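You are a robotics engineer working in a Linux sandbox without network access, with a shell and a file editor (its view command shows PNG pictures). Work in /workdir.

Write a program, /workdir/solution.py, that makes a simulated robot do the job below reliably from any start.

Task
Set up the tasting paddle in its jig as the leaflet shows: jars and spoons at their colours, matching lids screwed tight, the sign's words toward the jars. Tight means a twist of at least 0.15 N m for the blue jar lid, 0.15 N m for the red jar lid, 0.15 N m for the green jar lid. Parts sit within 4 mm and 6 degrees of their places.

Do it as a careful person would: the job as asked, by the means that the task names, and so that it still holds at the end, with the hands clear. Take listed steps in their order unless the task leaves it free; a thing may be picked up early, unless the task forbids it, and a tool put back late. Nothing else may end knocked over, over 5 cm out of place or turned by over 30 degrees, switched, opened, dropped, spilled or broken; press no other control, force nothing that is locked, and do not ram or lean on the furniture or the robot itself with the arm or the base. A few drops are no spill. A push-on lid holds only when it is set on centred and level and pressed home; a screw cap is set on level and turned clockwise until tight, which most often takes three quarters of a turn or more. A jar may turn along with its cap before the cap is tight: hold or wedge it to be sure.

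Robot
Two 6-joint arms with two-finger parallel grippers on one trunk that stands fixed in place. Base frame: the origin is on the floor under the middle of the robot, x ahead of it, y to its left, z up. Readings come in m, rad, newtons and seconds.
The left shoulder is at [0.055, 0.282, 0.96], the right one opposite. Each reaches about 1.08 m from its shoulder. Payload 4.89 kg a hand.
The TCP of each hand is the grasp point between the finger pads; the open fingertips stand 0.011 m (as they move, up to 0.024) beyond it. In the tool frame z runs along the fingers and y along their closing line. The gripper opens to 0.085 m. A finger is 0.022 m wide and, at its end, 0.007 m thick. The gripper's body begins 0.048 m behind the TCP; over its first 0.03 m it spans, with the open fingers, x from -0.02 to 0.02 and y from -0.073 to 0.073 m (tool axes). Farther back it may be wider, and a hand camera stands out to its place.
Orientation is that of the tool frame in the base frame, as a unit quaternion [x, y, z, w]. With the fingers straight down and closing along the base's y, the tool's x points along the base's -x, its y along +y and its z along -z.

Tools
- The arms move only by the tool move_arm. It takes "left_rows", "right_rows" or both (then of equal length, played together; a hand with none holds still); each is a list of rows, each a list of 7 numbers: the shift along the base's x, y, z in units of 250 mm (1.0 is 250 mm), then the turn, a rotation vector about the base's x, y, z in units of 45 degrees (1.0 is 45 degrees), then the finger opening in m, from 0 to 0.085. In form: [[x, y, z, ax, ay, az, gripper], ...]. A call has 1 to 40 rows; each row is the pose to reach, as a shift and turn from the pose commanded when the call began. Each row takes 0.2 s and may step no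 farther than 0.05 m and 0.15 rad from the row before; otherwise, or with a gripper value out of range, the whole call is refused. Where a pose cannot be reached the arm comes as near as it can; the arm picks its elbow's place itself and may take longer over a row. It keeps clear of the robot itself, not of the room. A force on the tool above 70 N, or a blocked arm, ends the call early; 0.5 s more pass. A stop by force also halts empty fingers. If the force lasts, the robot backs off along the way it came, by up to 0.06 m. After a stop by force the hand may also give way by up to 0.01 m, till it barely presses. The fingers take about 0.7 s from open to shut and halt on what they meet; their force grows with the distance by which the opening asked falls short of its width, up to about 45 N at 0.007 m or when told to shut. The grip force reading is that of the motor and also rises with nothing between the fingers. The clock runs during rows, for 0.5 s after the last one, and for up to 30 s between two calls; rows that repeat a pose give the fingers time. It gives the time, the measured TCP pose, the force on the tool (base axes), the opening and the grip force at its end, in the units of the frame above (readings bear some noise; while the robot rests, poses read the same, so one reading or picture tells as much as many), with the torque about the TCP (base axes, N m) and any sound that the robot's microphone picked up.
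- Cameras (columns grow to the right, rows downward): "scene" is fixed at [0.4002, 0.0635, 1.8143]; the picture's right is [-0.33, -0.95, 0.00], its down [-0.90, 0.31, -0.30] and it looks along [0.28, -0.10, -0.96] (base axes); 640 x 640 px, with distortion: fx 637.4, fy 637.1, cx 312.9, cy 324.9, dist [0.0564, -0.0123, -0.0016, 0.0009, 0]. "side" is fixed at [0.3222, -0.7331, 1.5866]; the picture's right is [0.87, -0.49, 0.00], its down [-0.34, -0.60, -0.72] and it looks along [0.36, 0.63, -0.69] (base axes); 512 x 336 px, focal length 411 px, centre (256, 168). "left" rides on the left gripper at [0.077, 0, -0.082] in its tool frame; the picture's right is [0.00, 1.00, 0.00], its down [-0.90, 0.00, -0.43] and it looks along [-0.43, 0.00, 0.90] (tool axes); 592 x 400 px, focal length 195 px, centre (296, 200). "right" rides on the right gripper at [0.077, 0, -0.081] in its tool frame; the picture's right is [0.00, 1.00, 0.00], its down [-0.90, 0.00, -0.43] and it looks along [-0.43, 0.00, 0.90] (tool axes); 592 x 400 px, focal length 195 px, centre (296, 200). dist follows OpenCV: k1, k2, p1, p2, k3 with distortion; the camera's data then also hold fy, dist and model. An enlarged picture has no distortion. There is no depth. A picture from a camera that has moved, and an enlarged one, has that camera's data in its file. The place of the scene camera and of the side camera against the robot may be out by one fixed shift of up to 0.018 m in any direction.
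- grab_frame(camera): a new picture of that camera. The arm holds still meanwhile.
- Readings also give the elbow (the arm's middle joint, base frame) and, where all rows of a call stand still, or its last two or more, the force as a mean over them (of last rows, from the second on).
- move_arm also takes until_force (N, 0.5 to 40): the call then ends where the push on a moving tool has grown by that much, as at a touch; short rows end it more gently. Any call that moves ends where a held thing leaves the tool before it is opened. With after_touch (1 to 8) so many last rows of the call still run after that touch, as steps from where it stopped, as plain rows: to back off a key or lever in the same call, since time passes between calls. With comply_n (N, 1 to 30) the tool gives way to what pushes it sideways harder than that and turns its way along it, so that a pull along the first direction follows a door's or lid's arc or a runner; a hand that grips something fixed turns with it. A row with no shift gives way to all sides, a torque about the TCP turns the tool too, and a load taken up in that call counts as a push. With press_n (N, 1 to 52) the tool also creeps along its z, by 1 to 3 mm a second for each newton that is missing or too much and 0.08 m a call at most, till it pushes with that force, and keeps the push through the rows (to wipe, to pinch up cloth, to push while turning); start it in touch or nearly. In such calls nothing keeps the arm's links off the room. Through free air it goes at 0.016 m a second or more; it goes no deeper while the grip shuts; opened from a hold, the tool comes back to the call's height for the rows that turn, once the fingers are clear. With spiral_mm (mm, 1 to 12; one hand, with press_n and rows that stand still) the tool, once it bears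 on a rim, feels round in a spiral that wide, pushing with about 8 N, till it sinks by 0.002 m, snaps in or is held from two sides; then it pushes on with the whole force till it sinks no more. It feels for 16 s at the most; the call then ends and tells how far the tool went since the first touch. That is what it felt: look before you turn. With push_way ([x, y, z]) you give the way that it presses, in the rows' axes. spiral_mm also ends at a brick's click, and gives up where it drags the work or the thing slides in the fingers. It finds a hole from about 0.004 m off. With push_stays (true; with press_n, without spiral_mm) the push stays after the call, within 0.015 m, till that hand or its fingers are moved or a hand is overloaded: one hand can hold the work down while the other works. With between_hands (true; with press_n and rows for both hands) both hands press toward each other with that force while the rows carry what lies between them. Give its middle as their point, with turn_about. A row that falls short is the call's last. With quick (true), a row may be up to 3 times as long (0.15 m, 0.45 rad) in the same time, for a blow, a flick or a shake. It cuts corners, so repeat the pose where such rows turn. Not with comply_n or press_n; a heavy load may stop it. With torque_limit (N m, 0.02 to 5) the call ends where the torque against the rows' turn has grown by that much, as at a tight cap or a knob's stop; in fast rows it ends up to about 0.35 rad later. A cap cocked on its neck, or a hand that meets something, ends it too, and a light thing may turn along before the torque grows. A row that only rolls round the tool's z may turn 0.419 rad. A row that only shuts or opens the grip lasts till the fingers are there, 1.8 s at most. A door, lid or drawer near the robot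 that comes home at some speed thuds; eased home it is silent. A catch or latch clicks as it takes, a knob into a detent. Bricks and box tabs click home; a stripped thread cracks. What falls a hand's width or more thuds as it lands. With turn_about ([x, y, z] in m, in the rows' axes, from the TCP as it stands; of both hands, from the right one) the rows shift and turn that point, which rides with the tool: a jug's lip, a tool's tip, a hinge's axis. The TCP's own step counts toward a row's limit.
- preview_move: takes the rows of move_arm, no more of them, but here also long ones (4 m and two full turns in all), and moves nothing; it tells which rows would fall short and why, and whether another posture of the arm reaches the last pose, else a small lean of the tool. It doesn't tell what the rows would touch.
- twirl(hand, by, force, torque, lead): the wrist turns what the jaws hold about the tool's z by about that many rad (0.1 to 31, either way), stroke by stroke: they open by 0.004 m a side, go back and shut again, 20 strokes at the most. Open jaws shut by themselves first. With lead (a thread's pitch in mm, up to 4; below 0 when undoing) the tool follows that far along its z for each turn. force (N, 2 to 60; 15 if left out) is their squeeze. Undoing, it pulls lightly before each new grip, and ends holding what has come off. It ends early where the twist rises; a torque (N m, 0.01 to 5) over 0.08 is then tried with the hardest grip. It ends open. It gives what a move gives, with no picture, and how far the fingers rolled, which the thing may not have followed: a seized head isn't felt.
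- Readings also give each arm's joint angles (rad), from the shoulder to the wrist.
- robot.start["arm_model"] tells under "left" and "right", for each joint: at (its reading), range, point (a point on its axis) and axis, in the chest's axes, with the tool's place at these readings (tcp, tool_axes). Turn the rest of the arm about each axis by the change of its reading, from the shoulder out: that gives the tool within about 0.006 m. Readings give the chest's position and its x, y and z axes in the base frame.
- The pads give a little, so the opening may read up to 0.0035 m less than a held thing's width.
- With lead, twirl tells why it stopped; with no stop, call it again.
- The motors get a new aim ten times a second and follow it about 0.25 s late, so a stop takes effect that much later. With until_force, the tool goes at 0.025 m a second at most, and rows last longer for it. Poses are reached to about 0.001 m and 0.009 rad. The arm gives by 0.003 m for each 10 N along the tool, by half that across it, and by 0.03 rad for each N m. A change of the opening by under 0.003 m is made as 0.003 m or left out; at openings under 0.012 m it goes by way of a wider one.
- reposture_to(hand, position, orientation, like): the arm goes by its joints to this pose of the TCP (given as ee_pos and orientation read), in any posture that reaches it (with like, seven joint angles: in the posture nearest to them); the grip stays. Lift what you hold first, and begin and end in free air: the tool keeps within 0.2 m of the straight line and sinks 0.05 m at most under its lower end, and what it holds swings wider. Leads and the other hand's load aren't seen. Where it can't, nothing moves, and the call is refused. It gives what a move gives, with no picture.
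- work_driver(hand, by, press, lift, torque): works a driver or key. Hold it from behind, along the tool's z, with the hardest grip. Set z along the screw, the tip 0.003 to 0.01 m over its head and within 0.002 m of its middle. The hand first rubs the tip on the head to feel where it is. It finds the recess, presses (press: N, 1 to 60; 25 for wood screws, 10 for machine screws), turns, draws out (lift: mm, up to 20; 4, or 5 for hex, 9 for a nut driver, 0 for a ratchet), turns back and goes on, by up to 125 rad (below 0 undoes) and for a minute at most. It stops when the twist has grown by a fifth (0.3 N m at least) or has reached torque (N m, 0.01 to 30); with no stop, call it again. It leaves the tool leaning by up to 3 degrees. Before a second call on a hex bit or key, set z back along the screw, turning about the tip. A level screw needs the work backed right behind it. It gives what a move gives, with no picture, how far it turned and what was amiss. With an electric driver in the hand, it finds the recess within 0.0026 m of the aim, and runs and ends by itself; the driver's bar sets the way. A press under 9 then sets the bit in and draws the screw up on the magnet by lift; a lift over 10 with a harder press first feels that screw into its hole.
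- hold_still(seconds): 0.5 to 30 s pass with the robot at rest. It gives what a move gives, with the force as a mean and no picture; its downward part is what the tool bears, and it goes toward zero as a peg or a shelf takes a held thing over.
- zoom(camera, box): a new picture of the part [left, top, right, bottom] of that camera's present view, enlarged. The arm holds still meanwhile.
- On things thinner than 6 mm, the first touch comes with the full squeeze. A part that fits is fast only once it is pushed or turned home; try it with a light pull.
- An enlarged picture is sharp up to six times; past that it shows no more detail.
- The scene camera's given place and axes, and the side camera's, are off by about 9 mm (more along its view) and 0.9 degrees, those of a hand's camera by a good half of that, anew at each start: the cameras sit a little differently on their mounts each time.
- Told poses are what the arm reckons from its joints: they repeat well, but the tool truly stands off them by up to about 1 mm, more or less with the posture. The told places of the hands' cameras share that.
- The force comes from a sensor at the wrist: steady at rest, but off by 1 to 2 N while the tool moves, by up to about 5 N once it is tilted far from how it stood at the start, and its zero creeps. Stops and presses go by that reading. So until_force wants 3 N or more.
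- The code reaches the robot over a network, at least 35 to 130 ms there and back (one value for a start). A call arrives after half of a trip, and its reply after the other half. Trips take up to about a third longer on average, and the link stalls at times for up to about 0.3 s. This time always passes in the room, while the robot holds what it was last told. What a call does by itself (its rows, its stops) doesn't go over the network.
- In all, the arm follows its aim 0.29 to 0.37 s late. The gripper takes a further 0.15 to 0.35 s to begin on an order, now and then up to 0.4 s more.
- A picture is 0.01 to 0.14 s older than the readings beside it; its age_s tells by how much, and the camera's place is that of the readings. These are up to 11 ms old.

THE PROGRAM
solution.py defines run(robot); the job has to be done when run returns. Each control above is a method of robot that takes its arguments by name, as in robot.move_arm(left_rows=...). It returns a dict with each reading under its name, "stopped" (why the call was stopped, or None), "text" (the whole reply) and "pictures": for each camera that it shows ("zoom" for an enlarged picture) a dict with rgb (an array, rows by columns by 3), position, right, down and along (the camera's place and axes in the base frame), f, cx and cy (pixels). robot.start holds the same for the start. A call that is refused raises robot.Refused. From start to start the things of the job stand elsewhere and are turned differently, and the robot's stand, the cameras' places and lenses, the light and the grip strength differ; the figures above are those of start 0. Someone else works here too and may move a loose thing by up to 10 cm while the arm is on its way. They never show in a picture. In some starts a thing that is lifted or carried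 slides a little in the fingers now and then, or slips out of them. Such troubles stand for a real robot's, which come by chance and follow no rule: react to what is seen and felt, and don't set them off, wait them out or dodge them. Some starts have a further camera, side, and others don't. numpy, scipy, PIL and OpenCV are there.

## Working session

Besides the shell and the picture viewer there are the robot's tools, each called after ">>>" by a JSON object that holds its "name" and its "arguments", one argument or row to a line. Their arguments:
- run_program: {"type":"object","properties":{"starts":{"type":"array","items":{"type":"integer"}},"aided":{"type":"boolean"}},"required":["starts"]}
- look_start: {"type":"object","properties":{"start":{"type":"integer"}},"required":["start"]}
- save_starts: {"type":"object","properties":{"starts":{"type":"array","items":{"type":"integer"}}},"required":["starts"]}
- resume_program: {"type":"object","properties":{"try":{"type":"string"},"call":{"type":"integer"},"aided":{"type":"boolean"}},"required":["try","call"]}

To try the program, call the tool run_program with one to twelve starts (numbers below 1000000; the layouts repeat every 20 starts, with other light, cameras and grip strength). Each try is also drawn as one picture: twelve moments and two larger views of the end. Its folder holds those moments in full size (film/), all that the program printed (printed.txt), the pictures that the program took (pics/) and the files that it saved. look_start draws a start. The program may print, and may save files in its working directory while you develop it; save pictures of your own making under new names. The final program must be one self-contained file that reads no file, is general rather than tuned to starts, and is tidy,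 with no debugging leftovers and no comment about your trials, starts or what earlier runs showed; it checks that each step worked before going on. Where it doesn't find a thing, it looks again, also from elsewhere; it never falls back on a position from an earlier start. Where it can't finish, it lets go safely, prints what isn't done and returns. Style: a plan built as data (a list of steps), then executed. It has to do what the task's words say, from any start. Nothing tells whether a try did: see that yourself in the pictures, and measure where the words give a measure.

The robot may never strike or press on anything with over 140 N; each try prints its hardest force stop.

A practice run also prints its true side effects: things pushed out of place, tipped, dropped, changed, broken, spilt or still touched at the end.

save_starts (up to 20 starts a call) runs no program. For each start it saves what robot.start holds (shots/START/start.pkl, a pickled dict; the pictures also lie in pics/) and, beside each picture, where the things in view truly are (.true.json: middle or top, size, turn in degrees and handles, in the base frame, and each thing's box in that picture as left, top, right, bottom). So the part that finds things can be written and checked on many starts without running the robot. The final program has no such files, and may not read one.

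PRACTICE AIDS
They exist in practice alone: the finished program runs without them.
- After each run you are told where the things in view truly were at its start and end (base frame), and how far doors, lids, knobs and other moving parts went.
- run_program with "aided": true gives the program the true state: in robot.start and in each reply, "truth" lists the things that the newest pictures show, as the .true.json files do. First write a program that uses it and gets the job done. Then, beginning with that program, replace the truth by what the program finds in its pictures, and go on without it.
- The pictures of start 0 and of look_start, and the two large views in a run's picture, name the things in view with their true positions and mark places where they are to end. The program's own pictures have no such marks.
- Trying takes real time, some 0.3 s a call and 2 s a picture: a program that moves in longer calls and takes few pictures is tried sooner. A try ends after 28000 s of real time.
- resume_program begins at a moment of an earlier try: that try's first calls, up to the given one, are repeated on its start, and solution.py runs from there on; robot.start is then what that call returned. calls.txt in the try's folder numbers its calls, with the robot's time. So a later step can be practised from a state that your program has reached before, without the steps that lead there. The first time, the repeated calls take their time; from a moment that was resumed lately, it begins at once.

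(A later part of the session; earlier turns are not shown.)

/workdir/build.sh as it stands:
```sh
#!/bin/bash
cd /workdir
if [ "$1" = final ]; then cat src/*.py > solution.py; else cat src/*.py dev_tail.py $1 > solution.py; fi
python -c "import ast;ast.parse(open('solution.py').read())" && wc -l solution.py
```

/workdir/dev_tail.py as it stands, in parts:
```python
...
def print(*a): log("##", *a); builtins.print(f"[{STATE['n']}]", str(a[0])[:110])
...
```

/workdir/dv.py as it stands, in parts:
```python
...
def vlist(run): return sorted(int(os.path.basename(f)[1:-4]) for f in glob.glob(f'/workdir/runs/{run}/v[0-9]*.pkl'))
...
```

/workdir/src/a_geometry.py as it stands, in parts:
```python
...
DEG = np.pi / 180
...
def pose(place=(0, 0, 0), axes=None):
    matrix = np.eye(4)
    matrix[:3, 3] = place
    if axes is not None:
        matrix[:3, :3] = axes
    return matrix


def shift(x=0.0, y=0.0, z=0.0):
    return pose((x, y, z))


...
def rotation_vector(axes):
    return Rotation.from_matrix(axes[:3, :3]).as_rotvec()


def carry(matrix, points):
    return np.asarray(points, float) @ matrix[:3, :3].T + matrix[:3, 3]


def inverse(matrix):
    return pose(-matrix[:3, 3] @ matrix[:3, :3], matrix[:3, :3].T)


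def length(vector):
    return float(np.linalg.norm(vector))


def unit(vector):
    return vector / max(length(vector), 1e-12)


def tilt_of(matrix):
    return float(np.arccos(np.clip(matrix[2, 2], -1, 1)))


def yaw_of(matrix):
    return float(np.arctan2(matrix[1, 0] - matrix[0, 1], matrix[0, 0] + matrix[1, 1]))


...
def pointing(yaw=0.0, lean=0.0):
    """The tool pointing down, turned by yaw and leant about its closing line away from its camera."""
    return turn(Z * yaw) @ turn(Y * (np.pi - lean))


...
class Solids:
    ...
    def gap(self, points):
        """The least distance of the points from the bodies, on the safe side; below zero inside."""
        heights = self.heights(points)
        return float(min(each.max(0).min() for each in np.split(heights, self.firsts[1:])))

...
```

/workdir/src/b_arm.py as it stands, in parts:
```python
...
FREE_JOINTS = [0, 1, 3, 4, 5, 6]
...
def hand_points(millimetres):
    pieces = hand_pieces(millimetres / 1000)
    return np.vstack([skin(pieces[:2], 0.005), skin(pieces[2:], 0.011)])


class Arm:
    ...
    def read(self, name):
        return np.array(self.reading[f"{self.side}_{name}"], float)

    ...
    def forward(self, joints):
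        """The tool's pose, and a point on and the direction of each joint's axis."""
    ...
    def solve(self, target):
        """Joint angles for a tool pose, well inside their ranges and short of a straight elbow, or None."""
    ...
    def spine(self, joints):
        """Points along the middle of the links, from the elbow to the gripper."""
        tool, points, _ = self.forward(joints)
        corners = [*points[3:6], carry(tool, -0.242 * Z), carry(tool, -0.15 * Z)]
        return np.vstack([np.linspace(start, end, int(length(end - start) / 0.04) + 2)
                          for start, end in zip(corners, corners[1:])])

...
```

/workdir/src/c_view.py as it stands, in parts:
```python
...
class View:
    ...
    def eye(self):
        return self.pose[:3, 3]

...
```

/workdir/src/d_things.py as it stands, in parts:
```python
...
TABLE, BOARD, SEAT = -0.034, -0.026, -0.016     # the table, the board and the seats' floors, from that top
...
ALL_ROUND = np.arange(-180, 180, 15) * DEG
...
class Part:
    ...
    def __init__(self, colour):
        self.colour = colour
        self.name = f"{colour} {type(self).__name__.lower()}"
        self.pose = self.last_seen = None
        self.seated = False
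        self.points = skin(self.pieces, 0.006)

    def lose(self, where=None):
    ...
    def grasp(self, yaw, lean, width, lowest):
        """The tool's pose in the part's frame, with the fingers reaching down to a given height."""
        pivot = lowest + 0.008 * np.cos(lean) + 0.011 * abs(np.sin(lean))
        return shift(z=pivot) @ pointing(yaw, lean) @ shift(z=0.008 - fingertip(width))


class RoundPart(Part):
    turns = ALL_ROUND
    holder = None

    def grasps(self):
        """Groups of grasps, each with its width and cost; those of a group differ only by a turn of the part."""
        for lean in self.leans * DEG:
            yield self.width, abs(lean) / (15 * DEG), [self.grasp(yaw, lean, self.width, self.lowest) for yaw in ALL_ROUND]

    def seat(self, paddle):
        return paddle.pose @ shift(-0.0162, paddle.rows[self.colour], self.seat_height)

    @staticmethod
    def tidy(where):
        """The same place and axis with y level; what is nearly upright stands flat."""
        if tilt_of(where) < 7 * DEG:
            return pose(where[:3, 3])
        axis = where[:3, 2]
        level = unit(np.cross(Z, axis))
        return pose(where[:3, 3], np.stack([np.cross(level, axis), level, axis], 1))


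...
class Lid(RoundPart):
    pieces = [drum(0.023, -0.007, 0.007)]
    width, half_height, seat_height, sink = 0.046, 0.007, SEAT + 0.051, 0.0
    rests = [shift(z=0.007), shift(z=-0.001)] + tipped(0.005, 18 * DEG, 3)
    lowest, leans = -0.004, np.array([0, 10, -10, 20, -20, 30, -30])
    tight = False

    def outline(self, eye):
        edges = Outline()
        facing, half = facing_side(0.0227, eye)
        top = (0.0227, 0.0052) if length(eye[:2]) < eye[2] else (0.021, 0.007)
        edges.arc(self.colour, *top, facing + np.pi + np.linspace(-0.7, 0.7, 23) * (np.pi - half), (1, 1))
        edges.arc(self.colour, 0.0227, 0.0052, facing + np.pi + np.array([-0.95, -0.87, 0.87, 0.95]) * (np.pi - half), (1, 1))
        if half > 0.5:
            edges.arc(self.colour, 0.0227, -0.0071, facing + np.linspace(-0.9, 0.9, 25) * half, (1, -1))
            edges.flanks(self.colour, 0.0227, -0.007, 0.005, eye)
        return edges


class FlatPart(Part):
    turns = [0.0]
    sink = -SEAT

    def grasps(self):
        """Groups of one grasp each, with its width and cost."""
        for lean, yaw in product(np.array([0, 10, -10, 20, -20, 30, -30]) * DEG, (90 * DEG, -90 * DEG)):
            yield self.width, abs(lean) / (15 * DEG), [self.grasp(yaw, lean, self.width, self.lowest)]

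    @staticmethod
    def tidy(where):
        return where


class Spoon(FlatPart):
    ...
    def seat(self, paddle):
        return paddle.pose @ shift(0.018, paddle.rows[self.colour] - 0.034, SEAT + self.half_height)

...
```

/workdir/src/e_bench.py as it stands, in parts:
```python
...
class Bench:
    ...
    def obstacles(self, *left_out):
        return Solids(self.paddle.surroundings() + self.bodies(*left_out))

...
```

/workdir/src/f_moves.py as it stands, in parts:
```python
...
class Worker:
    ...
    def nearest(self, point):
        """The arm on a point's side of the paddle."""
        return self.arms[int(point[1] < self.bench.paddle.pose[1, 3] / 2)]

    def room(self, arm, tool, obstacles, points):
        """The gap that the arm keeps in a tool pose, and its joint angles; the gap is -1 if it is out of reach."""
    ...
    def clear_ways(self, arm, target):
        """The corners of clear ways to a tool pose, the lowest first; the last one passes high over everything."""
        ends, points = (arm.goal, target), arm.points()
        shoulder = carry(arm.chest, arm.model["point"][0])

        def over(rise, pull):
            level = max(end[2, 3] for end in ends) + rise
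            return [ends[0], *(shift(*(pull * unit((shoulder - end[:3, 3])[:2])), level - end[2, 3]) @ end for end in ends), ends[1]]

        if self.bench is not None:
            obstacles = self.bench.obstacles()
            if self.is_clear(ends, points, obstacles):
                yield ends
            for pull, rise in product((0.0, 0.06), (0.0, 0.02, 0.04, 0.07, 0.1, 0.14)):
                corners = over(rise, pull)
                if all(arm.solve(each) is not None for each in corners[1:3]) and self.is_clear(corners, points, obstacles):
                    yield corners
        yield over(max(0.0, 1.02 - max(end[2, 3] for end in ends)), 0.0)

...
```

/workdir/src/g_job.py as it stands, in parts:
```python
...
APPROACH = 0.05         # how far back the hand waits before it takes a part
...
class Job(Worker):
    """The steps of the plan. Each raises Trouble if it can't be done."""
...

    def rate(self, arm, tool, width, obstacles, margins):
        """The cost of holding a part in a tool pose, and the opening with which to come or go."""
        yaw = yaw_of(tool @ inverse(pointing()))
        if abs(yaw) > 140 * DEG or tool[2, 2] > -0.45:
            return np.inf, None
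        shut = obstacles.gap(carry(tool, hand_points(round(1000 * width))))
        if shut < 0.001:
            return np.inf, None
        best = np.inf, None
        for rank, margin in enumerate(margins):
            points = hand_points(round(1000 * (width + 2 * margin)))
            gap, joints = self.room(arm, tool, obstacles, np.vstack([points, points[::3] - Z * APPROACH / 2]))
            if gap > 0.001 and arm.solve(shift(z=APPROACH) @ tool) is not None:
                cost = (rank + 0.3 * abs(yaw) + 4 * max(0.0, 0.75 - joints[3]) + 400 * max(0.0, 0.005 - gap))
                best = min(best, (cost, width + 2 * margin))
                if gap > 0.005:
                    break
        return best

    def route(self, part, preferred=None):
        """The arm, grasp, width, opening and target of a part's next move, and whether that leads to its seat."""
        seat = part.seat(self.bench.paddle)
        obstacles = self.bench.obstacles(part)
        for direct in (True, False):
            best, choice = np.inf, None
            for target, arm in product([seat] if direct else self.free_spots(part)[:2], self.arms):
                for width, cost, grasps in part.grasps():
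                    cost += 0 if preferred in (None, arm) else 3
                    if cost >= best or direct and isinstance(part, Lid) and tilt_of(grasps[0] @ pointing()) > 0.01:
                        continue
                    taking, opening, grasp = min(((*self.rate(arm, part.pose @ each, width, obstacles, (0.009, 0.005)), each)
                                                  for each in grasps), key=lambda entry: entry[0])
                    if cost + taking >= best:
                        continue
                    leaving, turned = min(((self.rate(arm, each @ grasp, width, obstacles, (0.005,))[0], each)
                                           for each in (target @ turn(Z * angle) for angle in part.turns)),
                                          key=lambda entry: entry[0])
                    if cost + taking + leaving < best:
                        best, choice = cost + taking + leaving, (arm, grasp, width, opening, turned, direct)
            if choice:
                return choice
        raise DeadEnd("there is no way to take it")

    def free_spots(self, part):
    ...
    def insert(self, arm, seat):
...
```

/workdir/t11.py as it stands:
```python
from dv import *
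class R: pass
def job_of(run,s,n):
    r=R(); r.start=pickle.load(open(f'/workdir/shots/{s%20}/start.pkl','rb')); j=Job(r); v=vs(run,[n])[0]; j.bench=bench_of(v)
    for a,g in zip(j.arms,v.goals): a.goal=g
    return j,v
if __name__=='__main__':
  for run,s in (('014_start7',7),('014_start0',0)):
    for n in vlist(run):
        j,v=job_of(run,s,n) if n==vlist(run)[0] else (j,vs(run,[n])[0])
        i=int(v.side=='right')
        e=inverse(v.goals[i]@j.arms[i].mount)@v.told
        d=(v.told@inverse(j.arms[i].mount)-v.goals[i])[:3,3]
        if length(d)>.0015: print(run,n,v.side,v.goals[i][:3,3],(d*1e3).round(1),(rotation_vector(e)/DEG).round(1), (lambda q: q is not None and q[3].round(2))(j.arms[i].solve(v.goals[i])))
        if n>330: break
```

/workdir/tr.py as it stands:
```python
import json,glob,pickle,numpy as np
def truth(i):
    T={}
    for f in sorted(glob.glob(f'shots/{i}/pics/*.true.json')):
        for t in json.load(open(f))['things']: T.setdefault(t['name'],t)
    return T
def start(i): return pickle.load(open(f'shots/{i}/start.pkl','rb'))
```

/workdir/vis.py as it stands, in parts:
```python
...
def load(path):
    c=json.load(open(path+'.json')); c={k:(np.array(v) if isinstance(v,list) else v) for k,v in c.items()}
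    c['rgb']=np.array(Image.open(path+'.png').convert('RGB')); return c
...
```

```bash
cd /workdir; cat > t17.py <<'E'
from t11 import *
from t16r import raw
import time
j,v=job_of('016_start7',7,[n for n in vlist('016_start7') if n<=338][-1]); B=j.bench
print({k:(p.pose[:3,3].round(3),p.seated) for k,p in B.parts.items() if p.pose is not None}); print(B.paddle.pose[:3,3])
arm=j.arms[1]
print(arm.model['range'].T, arm.model['point'], arm.model['axis'])
for name,arms in (('blue spoon',(1,0)),('red spoon',(1,)),('green spoon',(1,)),('sign',(0,1))):
  for ai in arms:
    arm=j.arms[ai]
    part=B.parts[name]; seat=part.seat(B.paddle); obs=B.obstacles(part); print(name,arm.side,part.pose[:3,3],seat[:3,3], yaw_of(part.pose)/DEG)
    for lean in (0,10,20,30,40,50):
            for yaw in (90,-90):
                g=part.grasp(yaw*DEG,lean*DEG*(1 if (yaw>0)==(ai==1) else -1),part.width,part.lowest); out=[]
                for T in (part.pose,seat):
                    for dz in (0,.05,.1):
                        r=raw(arm,shift(z=dz)@T@g); out.append(r[1][3] if r[0]!='short' else -r[1])
                    out.append('gap %.1f'%(1e3*obs.gap(carry(T@g,hand_points(16)))))
                print('  ',lean,yaw,*out)
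E
cat > t16r.py <<'E'
from dv import *
def raw(arm,target):
        joints = arm.model["at"].copy()
        joints[6] = joints[0] - yaw_of(target @ inverse(pointing()))
        for _ in range(60):
            tool, points, axes = arm.forward(joints)
            miss = np.r_[target[:3, 3] - tool[:3, 3], rotation_vector(target @ inverse(tool))]
            if length(miss) < 5e-4: return _,joints.round(2)
            jacobian = np.vstack([np.cross(axes, tool[:3, 3] - points).T, axes.T])[:, FREE_JOINTS]
            step = np.linalg.solve(jacobian.T @ jacobian + 1e-4 * np.eye(6), jacobian.T @ miss)
            joints[FREE_JOINTS] += step * min(1.0, 0.6 / np.abs(step).max())
            joints[3] = max(joints[3], 0.05)
        return 'short',round(length(miss[:3])*1e3)
E
python t17.py
```

```text
{'blue lid': (array([0.841, 0.105, 0.805]), True), 'red lid': (array([0.841, 0.027, 0.805]), True), 'green lid': (array([ 0.842, -0.051,  0.805]), True), 'blue spoon': (array([ 0.911, -0.294,  0.797]), False), 'red spoon': (array([ 0.91 , -0.175,  0.798]), False), 'green spoon': (array([ 0.911, -0.233,  0.797]), False), 'sign': (array([0.934, 0.287, 0.803]), False), 'blue jar': (array([0.841, 0.105, 0.783]), True), 'red jar': (array([0.841, 0.027, 0.783]), True), 'green jar': (array([ 0.842, -0.051,  0.783]), True)}
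[0.8574 0.0267 0.7745]
[[-2.9671 -1.6581  0.      0.0349 -1.1519 -2.9671 -3.0543]
 [ 2.9671  1.9548  0.      2.8623  4.7648  2.9671  3.0543]] [[ 0.06   -0.42    0.    ]
 [ 0.0068 -0.2927  0.    ]
 [ 0.0068 -0.2927  0.    ]
 [ 0.156  -0.3723  0.4113]
 [ 0.5125 -0.2232  0.3455]
 [ 0.4635 -0.106   0.3455]
 [ 0.5558 -0.0675  0.2455]] [[ 0.      0.      1.    ]
 [-0.3858  0.9226  0.    ]
 [ 0.      0.      0.    ]
 [-0.3858  0.9226  0.    ]
 [ 0.3858 -0.9226  0.    ]
 [-0.9226 -0.3858  0.0002]
 [ 0.0001 -0.0008 -1.    ]]
blue spoon right [ 0.9112 -0.2935  0.7973] [0.8752 0.0708 0.808 ] 1.356114421869489
   0 90 0.86 0.81 0.73 gap 33.7 -85 -106 -357 gap 12.4
   0 -90 0.86 0.81 0.73 gap 33.7 -85 -106 -365 gap 12.4
   10 90 0.89 0.84 0.76 gap 35.2 -35 -182 -83 gap 15.1
   10 -90 0.89 0.84 0.76 gap 35.1 -236 -23 -83 gap 14.5
   20 90 0.9 0.85 0.78 gap 34.1 0.31 0.13 -21 gap 15.5
   20 -90 0.9 0.85 0.78 gap 34.1 0.31 0.13 -25 gap 15.9
   30 90 0.91 0.86 0.79 gap 32.7 0.53 0.47 0.34 gap 16.8
   30 -90 0.91 0.86 0.79 gap 32.7 0.53 0.47 0.34 gap 16.8
   40 90 0.89 0.85 0.79 gap 32.6 0.67 0.63 0.56 gap 15.5
   40 -90 0.89 0.85 0.79 gap 32.6 0.67 0.63 0.56 gap 15.5
   50 90 0.86 0.83 0.77 gap 33.5 0.76 0.73 0.69 gap 9.8
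   50 -90 0.86 0.83 0.78 gap 33.5 0.76 0.74 0.69 gap 15.7
blue spoon left [ 0.9112 -0.2935  0.7973] [0.8752 0.0708 0.808 ] 1.356114421869489
   0 90 -144 -246 -711 gap 33.7 0.54 0.44 0.26 gap 12.4
   0 -90 -144 -246 -711 gap 33.7 0.54 0.44 0.26 gap 12.4
   10 90 -607 -336 -329 gap 28.2 0.68 0.61 0.49 gap 12.4
   10 -90 -793 -359 -315 gap 28.2 0.68 0.61 0.49 gap 12.4
   20 90 -338 -218 -748 gap 22.7 0.79 0.73 0.64 gap 12.4
   20 -90 -586 -216 -756 gap 22.7 0.79 0.73 0.64 gap 12.4
   30 90 -211 -510 -474 gap 17.8 0.88 0.83 0.76 gap 12.4
   30 -90 -499 -510 -517 gap 13.6 0.88 0.83 0.76 gap 12.4
   40 90 -420 -135 -433 gap 10.7 0.94 0.91 0.85 gap 12.5
   40 -90 -100 -469 -480 gap 1.0 0.94 0.91 0.85 gap 12.5
   50 90 -255 -178 -456 gap 1.1 0.99 0.97 0.93 gap 13.7
   50 -90 -256 -83 -470 gap -2.4 0.99 0.97 0.92 gap 14.0
red spoon right [ 0.9105 -0.1747  0.7978] [ 0.8755 -0.0072  0.808 ] -8.070569561976848
   0 90 0.61 0.53 0.4 gap 30.9 0.16 -145 -52 gap 12.4
   0 -90 0.61 0.53 0.4 gap 31.6 0.16 -145 -67 gap 12.4
   10 90 0.74 0.68 0.58 gap 25.7 0.47 0.36 0.1 gap 15.1
   10 -90 0.74 0.68 0.58 gap 27.5 0.47 0.36 0.1 gap 14.5
   20 90 0.85 0.79 0.72 gap 20.8 0.64 0.56 0.45 gap 15.5
   20 -90 0.85 0.8 0.72 gap 22.0 0.64 0.56 0.45 gap 15.9
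   30 90 0.93 0.89 0.82 gap 15.4 0.75 0.7 0.62 gap 16.8
   30 -90 0.93 0.89 0.83 gap 16.3 0.76 0.7 0.62 gap 16.8
   40 90 0.99 0.96 0.91 gap 1.5 0.84 0.81 0.75 gap 15.5
   40 -90 0.99 0.96 0.91 gap 10.1 0.84 0.81 0.75 gap 15.5
   50 90 1.03 1.01 0.98 gap -1.8 0.9 0.88 0.84 gap 15.7
   50 -90 1.03 1.01 0.98 gap 0.6 0.9 0.88 0.84 gap 15.7
green spoon right [ 0.9112 -0.2335  0.797 ] [ 0.8759 -0.0852  0.808 ] 2.7286586904371006
   0 90 0.75 0.68 0.58 gap 30.8 0.58 0.49 0.34 gap 12.4
   0 -90 0.75 0.68 0.58 gap 31.6 0.58 0.49 0.34 gap 12.4
   10 90 0.79 0.73 0.64 gap 27.0 0.71 0.64 0.53 gap 15.1
   10 -90 0.79 0.73 0.64 gap 27.0 0.71 0.64 0.53 gap 14.7
   20 90 0.82 0.76 0.68 gap 21.9 0.81 0.75 0.66 gap 15.5
   20 -90 0.82 0.76 0.68 gap 21.9 0.81 0.75 0.66 gap 17.0
   30 90 0.83 0.78 0.71 gap 16.8 0.89 0.84 0.77 gap 16.8
   30 -90 0.83 0.78 0.71 gap 16.8 0.89 0.84 0.77 gap 16.8
   40 90 0.83 0.79 0.73 gap 9.3 0.95 0.91 0.86 gap 15.5
   40 -90 0.83 0.79 0.73 gap 9.3 0.95 0.91 0.86 gap 15.5
   50 90 0.82 0.78 0.73 gap 1.7 0.99 0.97 0.92 gap 15.7
   50 -90 0.82 0.78 0.73 gap 1.7 0.99 0.97 0.92 gap 12.9
sign left [0.9339 0.2865 0.803 ] [0.9054 0.0269 0.811 ] 0.3919738699374305
   0 90 0.63 0.55 0.42 gap 39.4 -271 -307 -70 gap 23.7
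   0 -90 0.63 0.55 0.42 gap 39.4 -18 -325 -329 gap 23.7
   10 90 0.68 0.6 0.49 gap 38.7 0.14 -156 -73 gap 25.0
   10 -90 0.68 0.6 0.49 gap 38.7 0.14 -162 -21 gap 23.5
   20 90 0.71 0.65 0.54 gap 37.2 0.44 0.32 -32 gap 24.6
   20 -90 0.71 0.64 0.54 gap 37.2 0.44 0.32 -33 gap 24.2
   30 90 0.73 0.67 0.58 gap 35.0 0.59 0.52 0.4 gap 24.1
   30 -90 0.73 0.67 0.58 gap 35.0 0.59 0.52 0.4 gap 24.7
   40 90 0.74 0.68 0.6 gap 32.1 0.69 0.65 0.57 gap 23.6
   40 -90 0.74 0.68 0.6 gap 32.1 0.69 0.64 0.57 gap 25.0
   50 90 0.72 0.68 0.61 gap 28.7 0.76 0.73 0.68 gap 23.1
   50 -90 0.72 0.68 0.61 gap 28.7 0.76 0.73 0.68 gap 24.3
sign right [0.9339 0.2865 0.803 ] [0.9054 0.0269 0.811 ] 0.3919738699374305
   0 90 -738 -366 -770 gap 39.4 -94 -568 -586 gap 23.7
   0 -90 -738 -366 -770 gap 39.4 -94 -540 -588 gap 23.7
   10 90 -138 -614 -716 gap 38.6 -24 -87 -99 gap 23.5
   10 -90 -137 -614 -716 gap 38.6 -24 -87 -99 gap 25.0
   20 90 -662 -781 -412 gap 37.0 -22 -181 -255 gap 24.2
   20 -90 -662 -790 -397 gap 37.0 -21 -142 -248 gap 24.6
   30 90 -611 -246 -424 gap 34.7 0.41 0.3 -33 gap 24.7
   30 -90 -696 -447 -588 gap 34.7 0.41 0.3 -32 gap 24.1
   40 90 -417 -510 -579 gap 31.8 0.56 0.5 0.4 gap 25.0
   40 -90 -142 -185 -184 gap 31.8 0.56 0.5 0.4 gap 23.6
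   50 90 -526 -136 -328 gap 28.4 0.65 0.62 0.56 gap 24.3
   50 -90 -228 -499 -294 gap 28.4 0.65 0.62 0.56 gap 23.1
```

```bash
cd /workdir; tail -12 runs/016_start7/log.txt | cut -c1-200; cat > t18.py <<'E'
from t11 import *
n=[n for n in vlist('016_start7') if n<=879][-1]
j,v=job_of('016_start7',7,n); B=j.bench
part=B.parts['sign']; print(n,part.pose)
obs=B.obstacles(part); seat=part.seat(B.paddle)
for arm in j.arms:
  for w,c,gs in part.grasps():
    g=gs[0]
    print(arm.side,round(c,1),round(yaw_of(g@pointing())/DEG),j.rate(arm,part.pose@g,w,obs,(.009,.005)),j.rate(arm,seat@g,w,obs,(.005,)), j.room(arm,seat@g,obs,hand_points(15))[0])
E
python t18.py
```

```text
[865 1780] ## green spoon: the right arm found no way
[869 1787]   ! move_arm {'until_force': 5} stopped in row 18 (right hand): the force on the tool changed by as much as  
[869 1787]   lowered True [0.5 0.3 0.2] [ 0.8 -0.4  0.4]
[879 1806]   at sign [0.932 0.288 0.802] err [0.3 1.8 1.8] tilt 4.2/4
[879 1806] ## sign: there is no way to take it
[885 1815]   at sign [0.933 0.288 0.802] err [0.6 1.8 1.6] tilt 4.2/4
[885 1815] ## sign: there is no way to take it
[887 1821] ## Not done: blue spoon (the right arm found no way).
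[887 1821] ## Not done: red spoon (the right arm found no way).
[887 1821] ## Not done: green spoon (the right arm found no way).
[887 1821] ## Not done: sign (there is no way to take it).
[887 1821] real 2792 cpu 91
879 [[ 0.9996 -0.0068 -0.0282  0.9339]
 [ 0.0068  1.     -0.0003  0.2865]
 [ 0.0282  0.0001  0.9996  0.803 ]
 [ 0.      0.      0.      1.    ]]
left 0.0 90 (inf, None) (inf, None) -1.0
left 0.0 -90 (np.float64(0.9374191927353566), 0.023) (inf, None) -1.0
left 0.7 90 (inf, None) (inf, None) -1.0
left 0.7 -90 (np.float64(0.749707728282939), 0.023) (inf, None) -1.0
left 0.7 90 (inf, None) (inf, None) -1.0
left 0.7 -90 (np.float64(1.1942517686129857), 0.023) (inf, None) -1.0
left 1.3 90 (inf, None) (inf, None) -1.0
left 1.3 -90 (np.float64(0.617615167569542), 0.023) (inf, None) 0.02416163682937622
left 1.3 90 (inf, None) (inf, None) -1.0
left 1.3 -90 (np.float64(1.5483604409266216), 0.023) (inf, None) -1.0
left 2.0 90 (inf, None) (inf, None) -1.0
left 2.0 -90 (inf, None) (np.float64(1.112051667073429), 0.015) 0.02422201633453369
left 2.0 90 (np.float64(0.541678966522638), 0.023) (inf, None) -1.0
left 2.0 -90 (inf, None) (inf, None) -1.0
right 0.0 90 (inf, None) (inf, None) -1.0
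right 0.0 -90 (inf, None) (inf, None) -1.0
right 0.7 90 (inf, None) (inf, None) -1.0
right 0.7 -90 (inf, None) (inf, None) -1.0
right 0.7 90 (inf, None) (inf, None) -1.0
right 0.7 -90 (inf, None) (inf, None) -1.0
right 1.3 90 (inf, None) (inf, None) -1.0
right 1.3 -90 (inf, None) (inf, None) -1.0
right 1.3 90 (inf, None) (inf, None) -1.0
right 1.3 -90 (inf, None) (inf, None) -1.0
right 2.0 90 (inf, None) (inf, None) 0.02422231435775757
right 2.0 -90 (inf, None) (inf, None) -1.0
right 2.0 90 (inf, None) (inf, None) -1.0
right 2.0 -90 (inf, None) (inf, None) 0.02397775650024414
```

```bash
cd /workdir; cat > t18.py <<'E'
from t11 import *
from t16r import raw
n=[n for n in vlist('016_start7') if n<=879][-1]
j,v=job_of('016_start7',7,n); B=j.bench
part=B.parts['sign']; print(n,part.pose)
obs=B.obstacles(part); seat=part.seat(B.paddle)
arm=j.arms[0]
for w,c,gs in part.grasps():
    g=gs[0]; tool=part.pose@g
    q=arm.solve(tool); 
    if q is None: print(round(c,1),round(yaw_of(g@pointing())/DEG),'noIK',raw(arm,tool)); continue
    sp=arm.spine(q)
    print(round(c,1),round(yaw_of(g@pointing())/DEG),q.round(2),obs.gap(carry(tool,hand_points(23))),obs.gap(sp)-.06,np.abs(sp[:,1]).max(), arm.solve(shift(z=.05)@tool) is not None)
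E
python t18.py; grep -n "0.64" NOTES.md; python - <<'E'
import sys; sys.path.insert(0,'/workdir')
from tr import *
for t in truth(7) if isinstance(truth(7),list) else truth(7).values(): print(t['name'],t.get('centre'),t.get('size'))
E
```

```text
879 [[ 0.9996 -0.0068 -0.0282  0.9339]
 [ 0.0068  1.     -0.0003  0.2865]
 [ 0.0282  0.0001  0.9996  0.803 ]
 [ 0.      0.      0.      1.    ]]
0.0 90 noIK (7, array([-0.  ,  1.1 ,  0.  ,  0.63,  1.76,  1.57, -4.71]))
0.0 -90 [-0.    1.1   0.    0.63  1.76  1.57 -1.56] 0.03852403163909912 0.06675797939300537 0.41334879797983964 True
0.7 90 noIK (6, array([ 0.05,  1.14,  0.  ,  0.57,  1.72,  1.75, -4.65]))
0.7 -90 [-0.05  1.08  0.    0.68  1.78  1.4  -1.62] 0.03785163164138794 0.06663745880126953 0.4527839749888045 True
0.7 90 noIK (7, array([-0.05,  1.08,  0.  ,  0.68,  1.78,  1.4 , -4.76]))
0.7 -90 [ 0.05  1.14  0.    0.57  1.72  1.75 -1.51] 0.037685513496398926 0.06677174806594849 0.39339025876883726 True
1.3 90 noIK (6, array([ 0.1 ,  1.19,  0.  ,  0.48,  1.66,  1.92, -4.6 ]))
1.3 -90 [-0.1   1.07  0.    0.71  1.78  1.22 -1.67] 0.036330580711364746 0.06505632638931275 0.4906888124601586 True
1.3 90 noIK (7, array([-0.1 ,  1.07,  0.  ,  0.71,  1.78,  1.22, -4.81]))
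1.3 -90 [ 0.1   1.19  0.    0.48  1.66  1.92 -1.46] 0.036100149154663086 0.06484854459762573 0.37358624370539845 True
2.0 90 noIK (6, array([ 0.15,  1.26,  0.  ,  0.36,  1.57,  2.09, -4.54]))
2.0 -90 noIK (7, array([-0.15,  1.08,  0.  ,  0.73,  1.76,  1.05,  4.55]))
2.0 90 [-0.15  1.08  0.    0.73  1.76  1.05  1.41] 0.034103989601135254 0.06193626165390015 0.5260546849217728 True
2.0 -90 [ 0.15  1.26  0.    0.36  1.57  2.09 -1.39] 0.033816397190093994 0.06163561582565308 0.35431756746983684 False
blue sample jar [0.792, 0.261, 0.773] [0.044, 0.044, 0.05]
blue tasting spoon [0.913, -0.295, 0.798] [0.024, 0.006, 0.099]
red sample jar [0.79, 0.406, 0.769] [0.044, 0.044, 0.05]
red tasting spoon [0.913, -0.175, 0.798] [0.024, 0.006, 0.099]
green sample jar [0.7, 0.249, 0.773] [0.044, 0.044, 0.05]
green tasting spoon [0.913, -0.235, 0.798] [0.024, 0.006, 0.099]
tasting sign [0.933, 0.285, 0.8] [0.09, 0.005, 0.105]
blue jar lid [0.673, -0.194, 0.755] [0.046, 0.046, 0.014]
red jar lid [0.837, -0.318, 0.755] [0.046, 0.046, 0.014]
green jar lid [0.835, -0.201, 0.755] [0.046, 0.046, 0.014]
tasting board [0.825, 0.025, 0.752] [0.72, 0.3, 0.024]
walnut paddle [0.86, 0.025, 0.761] [0.27, 0.13, 0.026]
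```

View /workdir/shots/7/pics/000_scene.png

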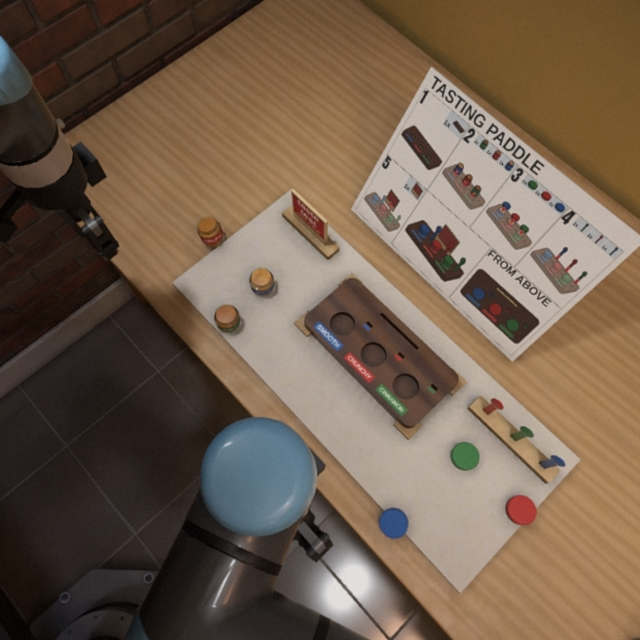

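```bash
cd /workdir; cat > t19.py <<'E'
from t11 import *
for s in (0,2,7,9):
    r=R(); r.start=pickle.load(open(f'/workdir/shots/{s}/start.pkl','rb')); j=Job(r)
    for a in j.arms:
        print(s,a.side,a.model['at'],a.model['axis'][[0,6]].round(2).tolist(),round(yaw_of(a.goal@pointing())/DEG), (inverse(a.forward(a.model['at'])[0])@a.goal).round(2)[:3].tolist())
        for yaw in (60,-60):
            q=a.solve(shift(.7,.3*a.sign,.9)@pointing(yaw*DEG)); print('   ',yaw,q)
E
python t19.py
```

```text
0 left [0.0346 0.3864 0.     1.4896 1.8757 1.5701 0.0346] [[0.0, 0.0, -1.0], [0.0, 0.0, 1.0]] 0 [[1.0, -0.0, -0.0, -0.0], [0.0, 1.0, 0.0, 0.0], [0.0, -0.0, 1.0, 0.0]]
    60 [-0.0219  0.4817  0.      1.6092  2.0908  1.5708  1.025 ]
    -60 [-0.0219  0.4814  0.      1.6096  2.0909  1.5709 -1.0693]
0 right [-0.8184 -0.2611  0.      2.1501  1.8879  1.5715 -0.8182] [[0.0, 0.0, 1.0], [-0.0, 0.0, -1.0]] 0 [[1.0, 0.0, 0.0, -0.0], [-0.0, 1.0, -0.0, -0.0], [-0.0, 0.0, 1.0, 0.0]]
    60 [-0.022   0.4818  0.      1.6091  2.0909  1.5708 -1.0691]
    -60 [-0.0218  0.482   0.      1.6087  2.0908  1.5708  1.0255]
2 left [-0.1798 -0.0866  0.      1.9581  1.8712  1.5701 -0.1794] [[0.0, 0.0, -1.0], [0.0, 0.0, 1.0]] 0 [[1.0, -0.0, -0.0, -0.0], [0.0, 1.0, 0.0, 0.0], [0.0, -0.0, 1.0, -0.0]]
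    60 [-0.0222  0.4818  0.      1.6083  2.0901  1.5709  1.025 ]
    -60 [-0.0219  0.4818  0.      1.609   2.0908  1.5709 -1.0691]
2 right [0.2848 0.2773 0.     1.408  1.6839 1.5704 0.2847] [[0.0, 0.0, 1.0], [-0.0, -0.0, -1.0]] 0 [[1.0, -0.0, 0.0, -0.0], [0.0, 1.0, 0.0, 0.0], [-0.0, -0.0, 1.0, 0.0]]
    60 [-0.0218  0.4819  0.      1.6082  2.0902  1.5708 -1.0689]
    -60 [-0.0217  0.4818  0.      1.6083  2.0902  1.5708  1.0255]
7 left [-0.1557  0.1134  0.      1.6942  1.8085  1.571  -0.1538] [[0.0, 0.0, -1.0], [-0.0, -0.0, 1.0]] 0 [[1.0, 0.0, 0.0, 0.0], [-0.0, 1.0, -0.0, -0.0], [-0.0, 0.0, 1.0, 0.0]]
    60 [-0.0218  0.4819  0.      1.6081  2.09    1.5708  1.0254]
    -60 [-0.0216  0.4821  0.      1.6085  2.0907  1.5708 -1.0688]
7 right [0.396  0.2545 0.     1.4849 1.7392 1.5717 0.3944] [[0.0, 0.0, 1.0], [0.0, -0.0, -1.0]] 0 [[1.0, 0.0, 0.0, -0.0], [-0.0, 1.0, 0.0, -0.0], [-0.0, -0.0, 1.0, -0.0]]
    60 [-0.0222  0.4816  0.      1.6084  2.0901  1.5709 -1.0692]
    -60 [-0.0222  0.4816  0.      1.6085  2.0901  1.5709  1.0251]
9 left [0.0501 0.0485 0.     1.6842 1.7331 1.5697 0.0494] [[0.0, 0.0, -1.0], [-0.0, 0.0, 1.0]] 0 [[1.0, 0.0, 0.0, 0.0], [-0.0, 1.0, -0.0, -0.0], [-0.0, 0.0, 1.0, -0.0]]
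    60 [-0.022   0.4816  0.      1.6088  2.0904  1.5708  1.0251]
    -60 [-0.0219  0.4815  0.      1.6091  2.0905  1.5708 -1.0692]
9 right [0.31   0.1993 0.     1.7087 1.908  1.5704 0.3103] [[0.0, 0.0, 1.0], [-0.0, 0.0, -1.0]] 0 [[1.0, 0.0, -0.0, 0.0], [-0.0, 1.0, -0.0, -0.0], [0.0, 0.0, 1.0, 0.0]]
    60 [-0.0219  0.4814  0.      1.6089  2.0904  1.5707 -1.0691]
    -60 [-0.0218  0.4815  0.      1.6087  2.0904  1.5707  1.0254]
```

```bash
cd /workdir; for r in runs/016_start*; do echo == $r; grep -E "##|thud|sound" $r/log.txt | grep -v "found no way" | cut -c1-200; done; for r in runs/014_start* runs/015*; do echo == $r; grep -hE "slip|thud" $r/printed.txt | cut -c1-200; done
```

```text
== runs/016_start0
[233 464] ## red lid: it was moved
[467 961] ## The paddle is set up.
== runs/016_start13
[267 565] ## green lid: it was moved
[455 948] ## The paddle is set up.
== runs/016_start2
== runs/016_start4
[443 911] ## The paddle is set up.
== runs/016_start5
[433 849] ## The paddle is set up.
== runs/016_start7
[879 1806] ## sign: there is no way to take it
[885 1815] ## sign: there is no way to take it
[887 1821] ## Not done: sign (there is no way to take it).
== runs/016_start8
[451 888] ## The paddle is set up.
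== runs/016_start9
[442 901] ## The paddle is set up.
== runs/014_start0
== runs/014_start13
== runs/014_start2
== runs/014_start4
[328 962] red jar: it slipped out of the fingers
[421 1226] red jar: it slipped out of the fingers
[883 2551] Not done: red jar (it slipped out of the fingers).
== runs/014_start7
== runs/014_start9
== runs/015_start4
```

```bash
cd /workdir; ls runs/016_start4 | grep -v pkl; grep -E "stroke" runs/016_start4/log.txt | cut -c1-120 | head -50
```

```text
calls.txt
film
film.png
log.txt
pics
printed.txt
solution.py
[197 375]     stroke 17 -125 [0.693  0.1514 0.826 ] [1.2 2.2 3.6] 0.04 0.0456
[198 377]     stroke 2 -125 [0.6925 0.1506 0.8236] [0.8 0.  0.9] -0.01 0.0576
[200 388]     stroke 52 125 [0.695  0.1531 0.8255] [ 0.8 -0.3  0.4] -0.01 0.0576
[201 391]     stroke 2 125 [0.6949 0.1532 0.8256] [ 0.8 -0.3  0. ] -0.01 0.0452
[202 398]     stroke 31 -110 [0.6948 0.154  0.8234] [2.  0.2 4.9] 0.09 0.0452
[203 400]     stroke 2 -110 [0.6948 0.154  0.8234] [ 1.  -0.6 -0.1] 0.0 0.0572
[204 408]     stroke 36 60 [0.6944 0.1537 0.8208] [0.8 0.  0.2] 0.0 0.0572
[205 410]     stroke 2 60 [0.6946 0.1535 0.8211] [ 0.4 -0.4  2.6] -0.01 0.0456
[206 411]     stroke 2 60 [0.6938 0.154  0.8216] [ 6.2 -4.3  9.7] 0.01 0.0456
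[207 413]     stroke 6 46 [0.6929 0.1543 0.8212] [ 4.2 -7.8 11.4] 0.13 0.0456
[208 415]     stroke 6 32 [0.6942 0.156  0.8206] [ 3.6 -8.   9.5] 0.18 0.0452
[209 417]     stroke 6 18 [0.6959 0.1563 0.8198] [  2.2 -10.8  11.8] 0.27 0.0448
[210 419]     stroke 6 4 [0.6972 0.1559 0.8197] [  0.7 -14.8  11.4] 0.34 0.0448
[211 421]     stroke 6 -10 [0.6973 0.1551 0.8195] [ -2.2 -12.9  11.9] 0.37 0.0448
[212 423]     stroke 7 -10 [0.6964 0.1541 0.8195] [4.3 2.2 4.6] -0.02 0.0448
[244 485]     stroke 17 -125 [0.6941 0.0744 0.826 ] [-0.1  2.4  4.9] 0.03 0.0452
[245 487]     stroke 2 -125 [0.694  0.0744 0.8261] [ 0.4 -0.1 -0.1] -0.01 0.0568
[247 499]     stroke 52 125 [0.694  0.0749 0.8254] [ 1.1 -0.1 -0.2] 0.0 0.0572
[248 502]     stroke 2 125 [0.6941 0.075  0.8257] [0.7 0.  2.1] 0.01 0.0456
[249 508]     stroke 31 -110 [0.6947 0.0759 0.8229] [1.8 1.4 3.5] 0.06 0.0452
[250 511]     stroke 2 -110 [0.6947 0.076  0.8229] [ 0.  -0.1 -0.7] 0.01 0.0576
[251 518]     stroke 36 60 [0.6927 0.0746 0.8208] [ 0.6 -0.2 -0.7] -0.01 0.0576
[252 521]     stroke 2 60 [0.6928 0.0745 0.821 ] [ 0.6 -0.1 -0.3] -0.01 0.0452
[253 522]     stroke 2 60 [0.6921 0.0749 0.8209] [ 6.1 -6.2 14.4] 0.0 0.0452
[254 524]     stroke 6 46 [0.6913 0.0761 0.8209] [ 3.5 -8.6 13. ] 0.13 0.0452
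[255 526]     stroke 6 32 [0.6913 0.0771 0.8208] [ 3.9 -9.2 10.9] 0.25 0.0452
[256 528]     stroke 6 18 [0.6922 0.0778 0.8203] [  2.9 -13.6  10.7] 0.24 0.0452
[257 530]     stroke 6 4 [0.6926 0.0781 0.8201] [ -0.8 -10.7  10.1] 0.31 0.0452
[258 532]     stroke 6 -10 [0.694  0.0783 0.8198] [ -5.  -12.4  12.6] 0.23 0.0452
[259 534]     stroke 7 -10 [0.6934 0.0765 0.8196] [1.  3.7 4.9] 0.05 0.0452
[291 592]     stroke 17 -125 [ 0.6941 -0.0036  0.8267] [0.1 2.1 3.1] 0.04 0.0448
[292 594]     stroke 2 -125 [ 0.6937 -0.0043  0.8249] [0.1 0.2 0.5] 0.0 0.0572
[294 606]     stroke 52 125 [ 0.6943 -0.0023  0.8302] [ 0.3  0.4 -0.5] 0.0 0.0572
[295 608]     stroke 2 125 [ 0.6944 -0.0021  0.8306] [ 0.5  0.  -0.7] 0.0 0.0456
[296 615]     stroke 31 -110 [ 0.695  -0.0015  0.8279] [1.2 2.8 2.7] 0.04 0.0456
[297 617]     stroke 2 -110 [ 0.6949 -0.0016  0.8279] [ 0.4  0.3 -0.3] 0.0 0.0576
[298 625]     stroke 36 60 [ 0.6943 -0.0025  0.8251] [0.4 0.3 0.1] 0.0 0.0576
[299 627]     stroke 2 60 [ 0.6941 -0.0024  0.8253] [ 0.5 -0.1 -0.4] 0.0 0.0452
[300 628]     stroke 2 60 [ 0.6933 -0.0014  0.825 ] [ 3.4 -5.9 14.4] -0.02 0.0452
[301 630]     stroke 6 46 [ 0.693  -0.0006  0.825 ] [ 4.3 -8.1 10.4] 0.03 0.0452
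[302 632]     stroke 6 32 [0.6935 0.0003 0.825 ] [  1.6 -10.1  11.2] 0.06 0.0452
[303 634]     stroke 6 18 [0.694  0.0008 0.8245] [  2.5 -13.2   9.6] 0.17 0.0448
[304 636]     stroke 6 4 [0.6949 0.0006 0.8244] [ -2.5 -12.9  11.3] 0.26 0.0448
[305 638]     stroke 6 -10 [0.6951 0.0007 0.8243] [ -4.4 -11.1   9.3] 0.22 0.0448
[306 640]     stroke 6 -24 [0.6956 0.0002 0.8243] [ -6.4 -12.2  10.6] 0.29 0.0452
[307 642]     stroke 7 -24 [ 0.695  -0.0014  0.824 ] [1.7 2.4 3.2] 0.03 0.0452
```

```bash
cd /workdir; python - <<'E'
import re
def sub(f,a,b,n=1):
    s=open(f).read(); assert s.count(a)>=1,(f,a); s=s.replace(a,b) if n==0 else s.replace(a,b,n); open(f,'w').write(s)
sub('src/b_arm.py','joints[6] = joints[0] - yaw_of(','joints[6] = joints[0] + self.sign * yaw_of(')
sub('src/d_things.py','''    lowest, leans = -0.004, np.array([0, 10, -10, 20, -20, 30, -30])
    tight = False
''','''    lowest, leans = -0.004, np.array([0, 10, -10, 20, -20, 30, -30])
''')
sub('src/d_things.py','''    turns = ALL_ROUND
    holder = None
''','''    turns = ALL_ROUND
    holder = None
    headroom = 0.05
''')
sub('src/d_things.py','''    sink = -SEAT

    def grasps(self):
        """Groups of one grasp each, with its width and cost."""
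        for lean, yaw in product(np.array([0, 10, -10, 20, -20, 30, -30]) * DEG,''','''    sink, headroom = -SEAT, 0.12

    def grasps(self):
        """Groups of one grasp each, with its width and cost."""
        for lean, yaw in product(np.array([0, 10, -10, 20, -20, 30, -30, 40, -40, 50, -50]) * DEG,''')
sub('src/d_things.py','''        self.seated = False
        self.points''','''        self.seated = False
        self.routes = []    # by which it has been taken so far
        self.points''')
sub('src/f_moves.py','''        def over(rise, pull):
            level = max(end[2, 3] for end in ends) + rise
            return [ends[0], *(shift(*(pull * unit((shoulder - end[:3, 3])[:2])), level - end[2, 3]) @ end for end in ends), ends[1]]
''','''        def over(rise, pulls):
            level = max(end[2, 3] for end in ends) + rise
            return [ends[0], *(shift(*(pull * unit((shoulder - end[:3, 3])[:2])), level - end[2, 3]) @ end
                               for end, pull in zip(ends, pulls)), ends[1]]
''')
sub('src/f_moves.py','''            for pull, rise in product((0.0, 0.06), (0.0, 0.02, 0.04, 0.07, 0.1, 0.14)):
                corners = over(rise, pull)''','''            for pulls, rise in product(product((0.0, 0.06), repeat=2), (0.0, 0.02, 0.04, 0.065, 0.09, 0.14)):
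                corners = over(rise, pulls)''')
sub('src/f_moves.py','for end in ends)), 0.0)','for end in ends)), (0.0, 0.0))')
sub('src/g_job.py','''    def rate(self, arm, tool, width, obstacles, margins):''','''    def rate(self, arm, tool, width, headroom, obstacles, margins):''')
sub('src/g_job.py','arm.solve(shift(z=APPROACH) @ tool)','arm.solve(shift(z=headroom) @ tool)')
sub('src/g_job.py','''                for width, cost, grasps in part.grasps():
                    cost += 0 if preferred in (None, arm) else 3
''','''                for number, (width, cost, grasps) in enumerate(part.grasps()):
                    cost += (0 if preferred in (None, arm) else 3) + 0.5 * part.routes.count((arm, number, direct))
''')
sub('src/g_job.py','self.rate(arm, part.pose @ each, width, obstacles, (0.009, 0.005))','self.rate(arm, part.pose @ each, width, part.headroom, obstacles, (0.009, 0.005))')
sub('src/g_job.py','self.rate(arm, each @ grasp, width, obstacles, (0.005,))','self.rate(arm, each @ grasp, width, part.headroom, obstacles, (0.005,))')
sub('src/g_job.py','''                        best, choice = cost + taking + leaving, (arm, grasp, width, opening, turned, direct)
            if choice:
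''','''                        best, choice = cost + taking + leaving, (arm, grasp, width, opening, turned, direct)
                        taken = arm, number, direct
            if choice:
                part.routes.append(taken)
''')
E
cat > t20.py <<'E'
from t11 import *
import time
for run,s,n in (('016_start7',7,338),('016_start2',2,357)):
    j,v=job_of(run,s,[k for k in vlist(run) if k<=n][-1]); B=j.bench
    for name in ('blue spoon','red spoon','green spoon','sign'):
        part=B.parts[name]
        arm,grasp,width,opening,target,direct=j.route(part,j.nearest(part.pose[:3,3]))
        arm.goal=shift(z=.031)@part.pose@grasp; arm.load=(part,inverse(grasp)); part.pose=None; arm.reading=dict(arm.reading); arm.reading[arm.side+'_opening']=.005
        t=time.time(); ways=list(j.clear_ways(arm,shift(z=.03)@target@grasp))
        print(run,name,arm.side,round(tilt_of(grasp@pointing())/DEG),round(yaw_of(grasp@pointing())/DEG),len(ways),round(time.time()-t,1),[c[:3,3].round(3) for c in ways[0]])
        arm.load=None; part.pose=target
E
python t20.py
```

```text
016_start7 blue spoon right 40 -90 6 1.0 [array([ 0.909, -0.304,  0.871]), array([ 0.909, -0.304,  0.97 ]), array([0.875, 0.061, 0.97 ]), array([0.875, 0.061, 0.88 ])]
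016_start7 red spoon right 20 90 5 0.6 [array([ 0.909, -0.18 ,  0.872]), array([ 0.909, -0.18 ,  0.946]), array([ 0.876, -0.013,  0.946]), array([ 0.876, -0.013,  0.881])]
016_start7 green spoon right 10 -90 9 0.7 [array([ 0.91 , -0.237,  0.87 ]), array([ 0.91 , -0.237,  0.9  ]), array([ 0.876, -0.088,  0.9  ]), array([ 0.876, -0.088,  0.88 ])]
016_start7 sign left 40 90 8 0.8 [array([0.933, 0.297, 0.881]), array([0.933, 0.297, 0.908]), array([0.905, 0.037, 0.908]), array([0.905, 0.037, 0.888])]
016_start2 blue spoon right 40 -90 6 1.1 [array([ 0.86 , -0.205,  0.872]), array([ 0.86 , -0.205,  0.97 ]), array([0.828, 0.159, 0.97 ]), array([0.828, 0.159, 0.88 ])]
016_start2 red spoon right 20 90 5 0.8 [array([ 0.86 , -0.081,  0.873]), array([ 0.86 , -0.081,  0.946]), array([0.828, 0.086, 0.946]), array([0.828, 0.086, 0.881])]
016_start2 green spoon right 10 -90 15 0.6 [array([ 0.861, -0.138,  0.871]), array([ 0.861, -0.138,  0.9  ]), array([0.828, 0.01 , 0.9  ]), array([0.828, 0.01 , 0.88 ])]
016_start2 sign left 0 -90 8 0.9 [array([0.886, 0.383, 0.88 ]), array([0.886, 0.383, 0.907]), array([0.858, 0.125, 0.907]), array([0.858, 0.125, 0.887])]
```

```bash
cd /workdir; ./build.sh
```

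```text
1579 solution.py
```

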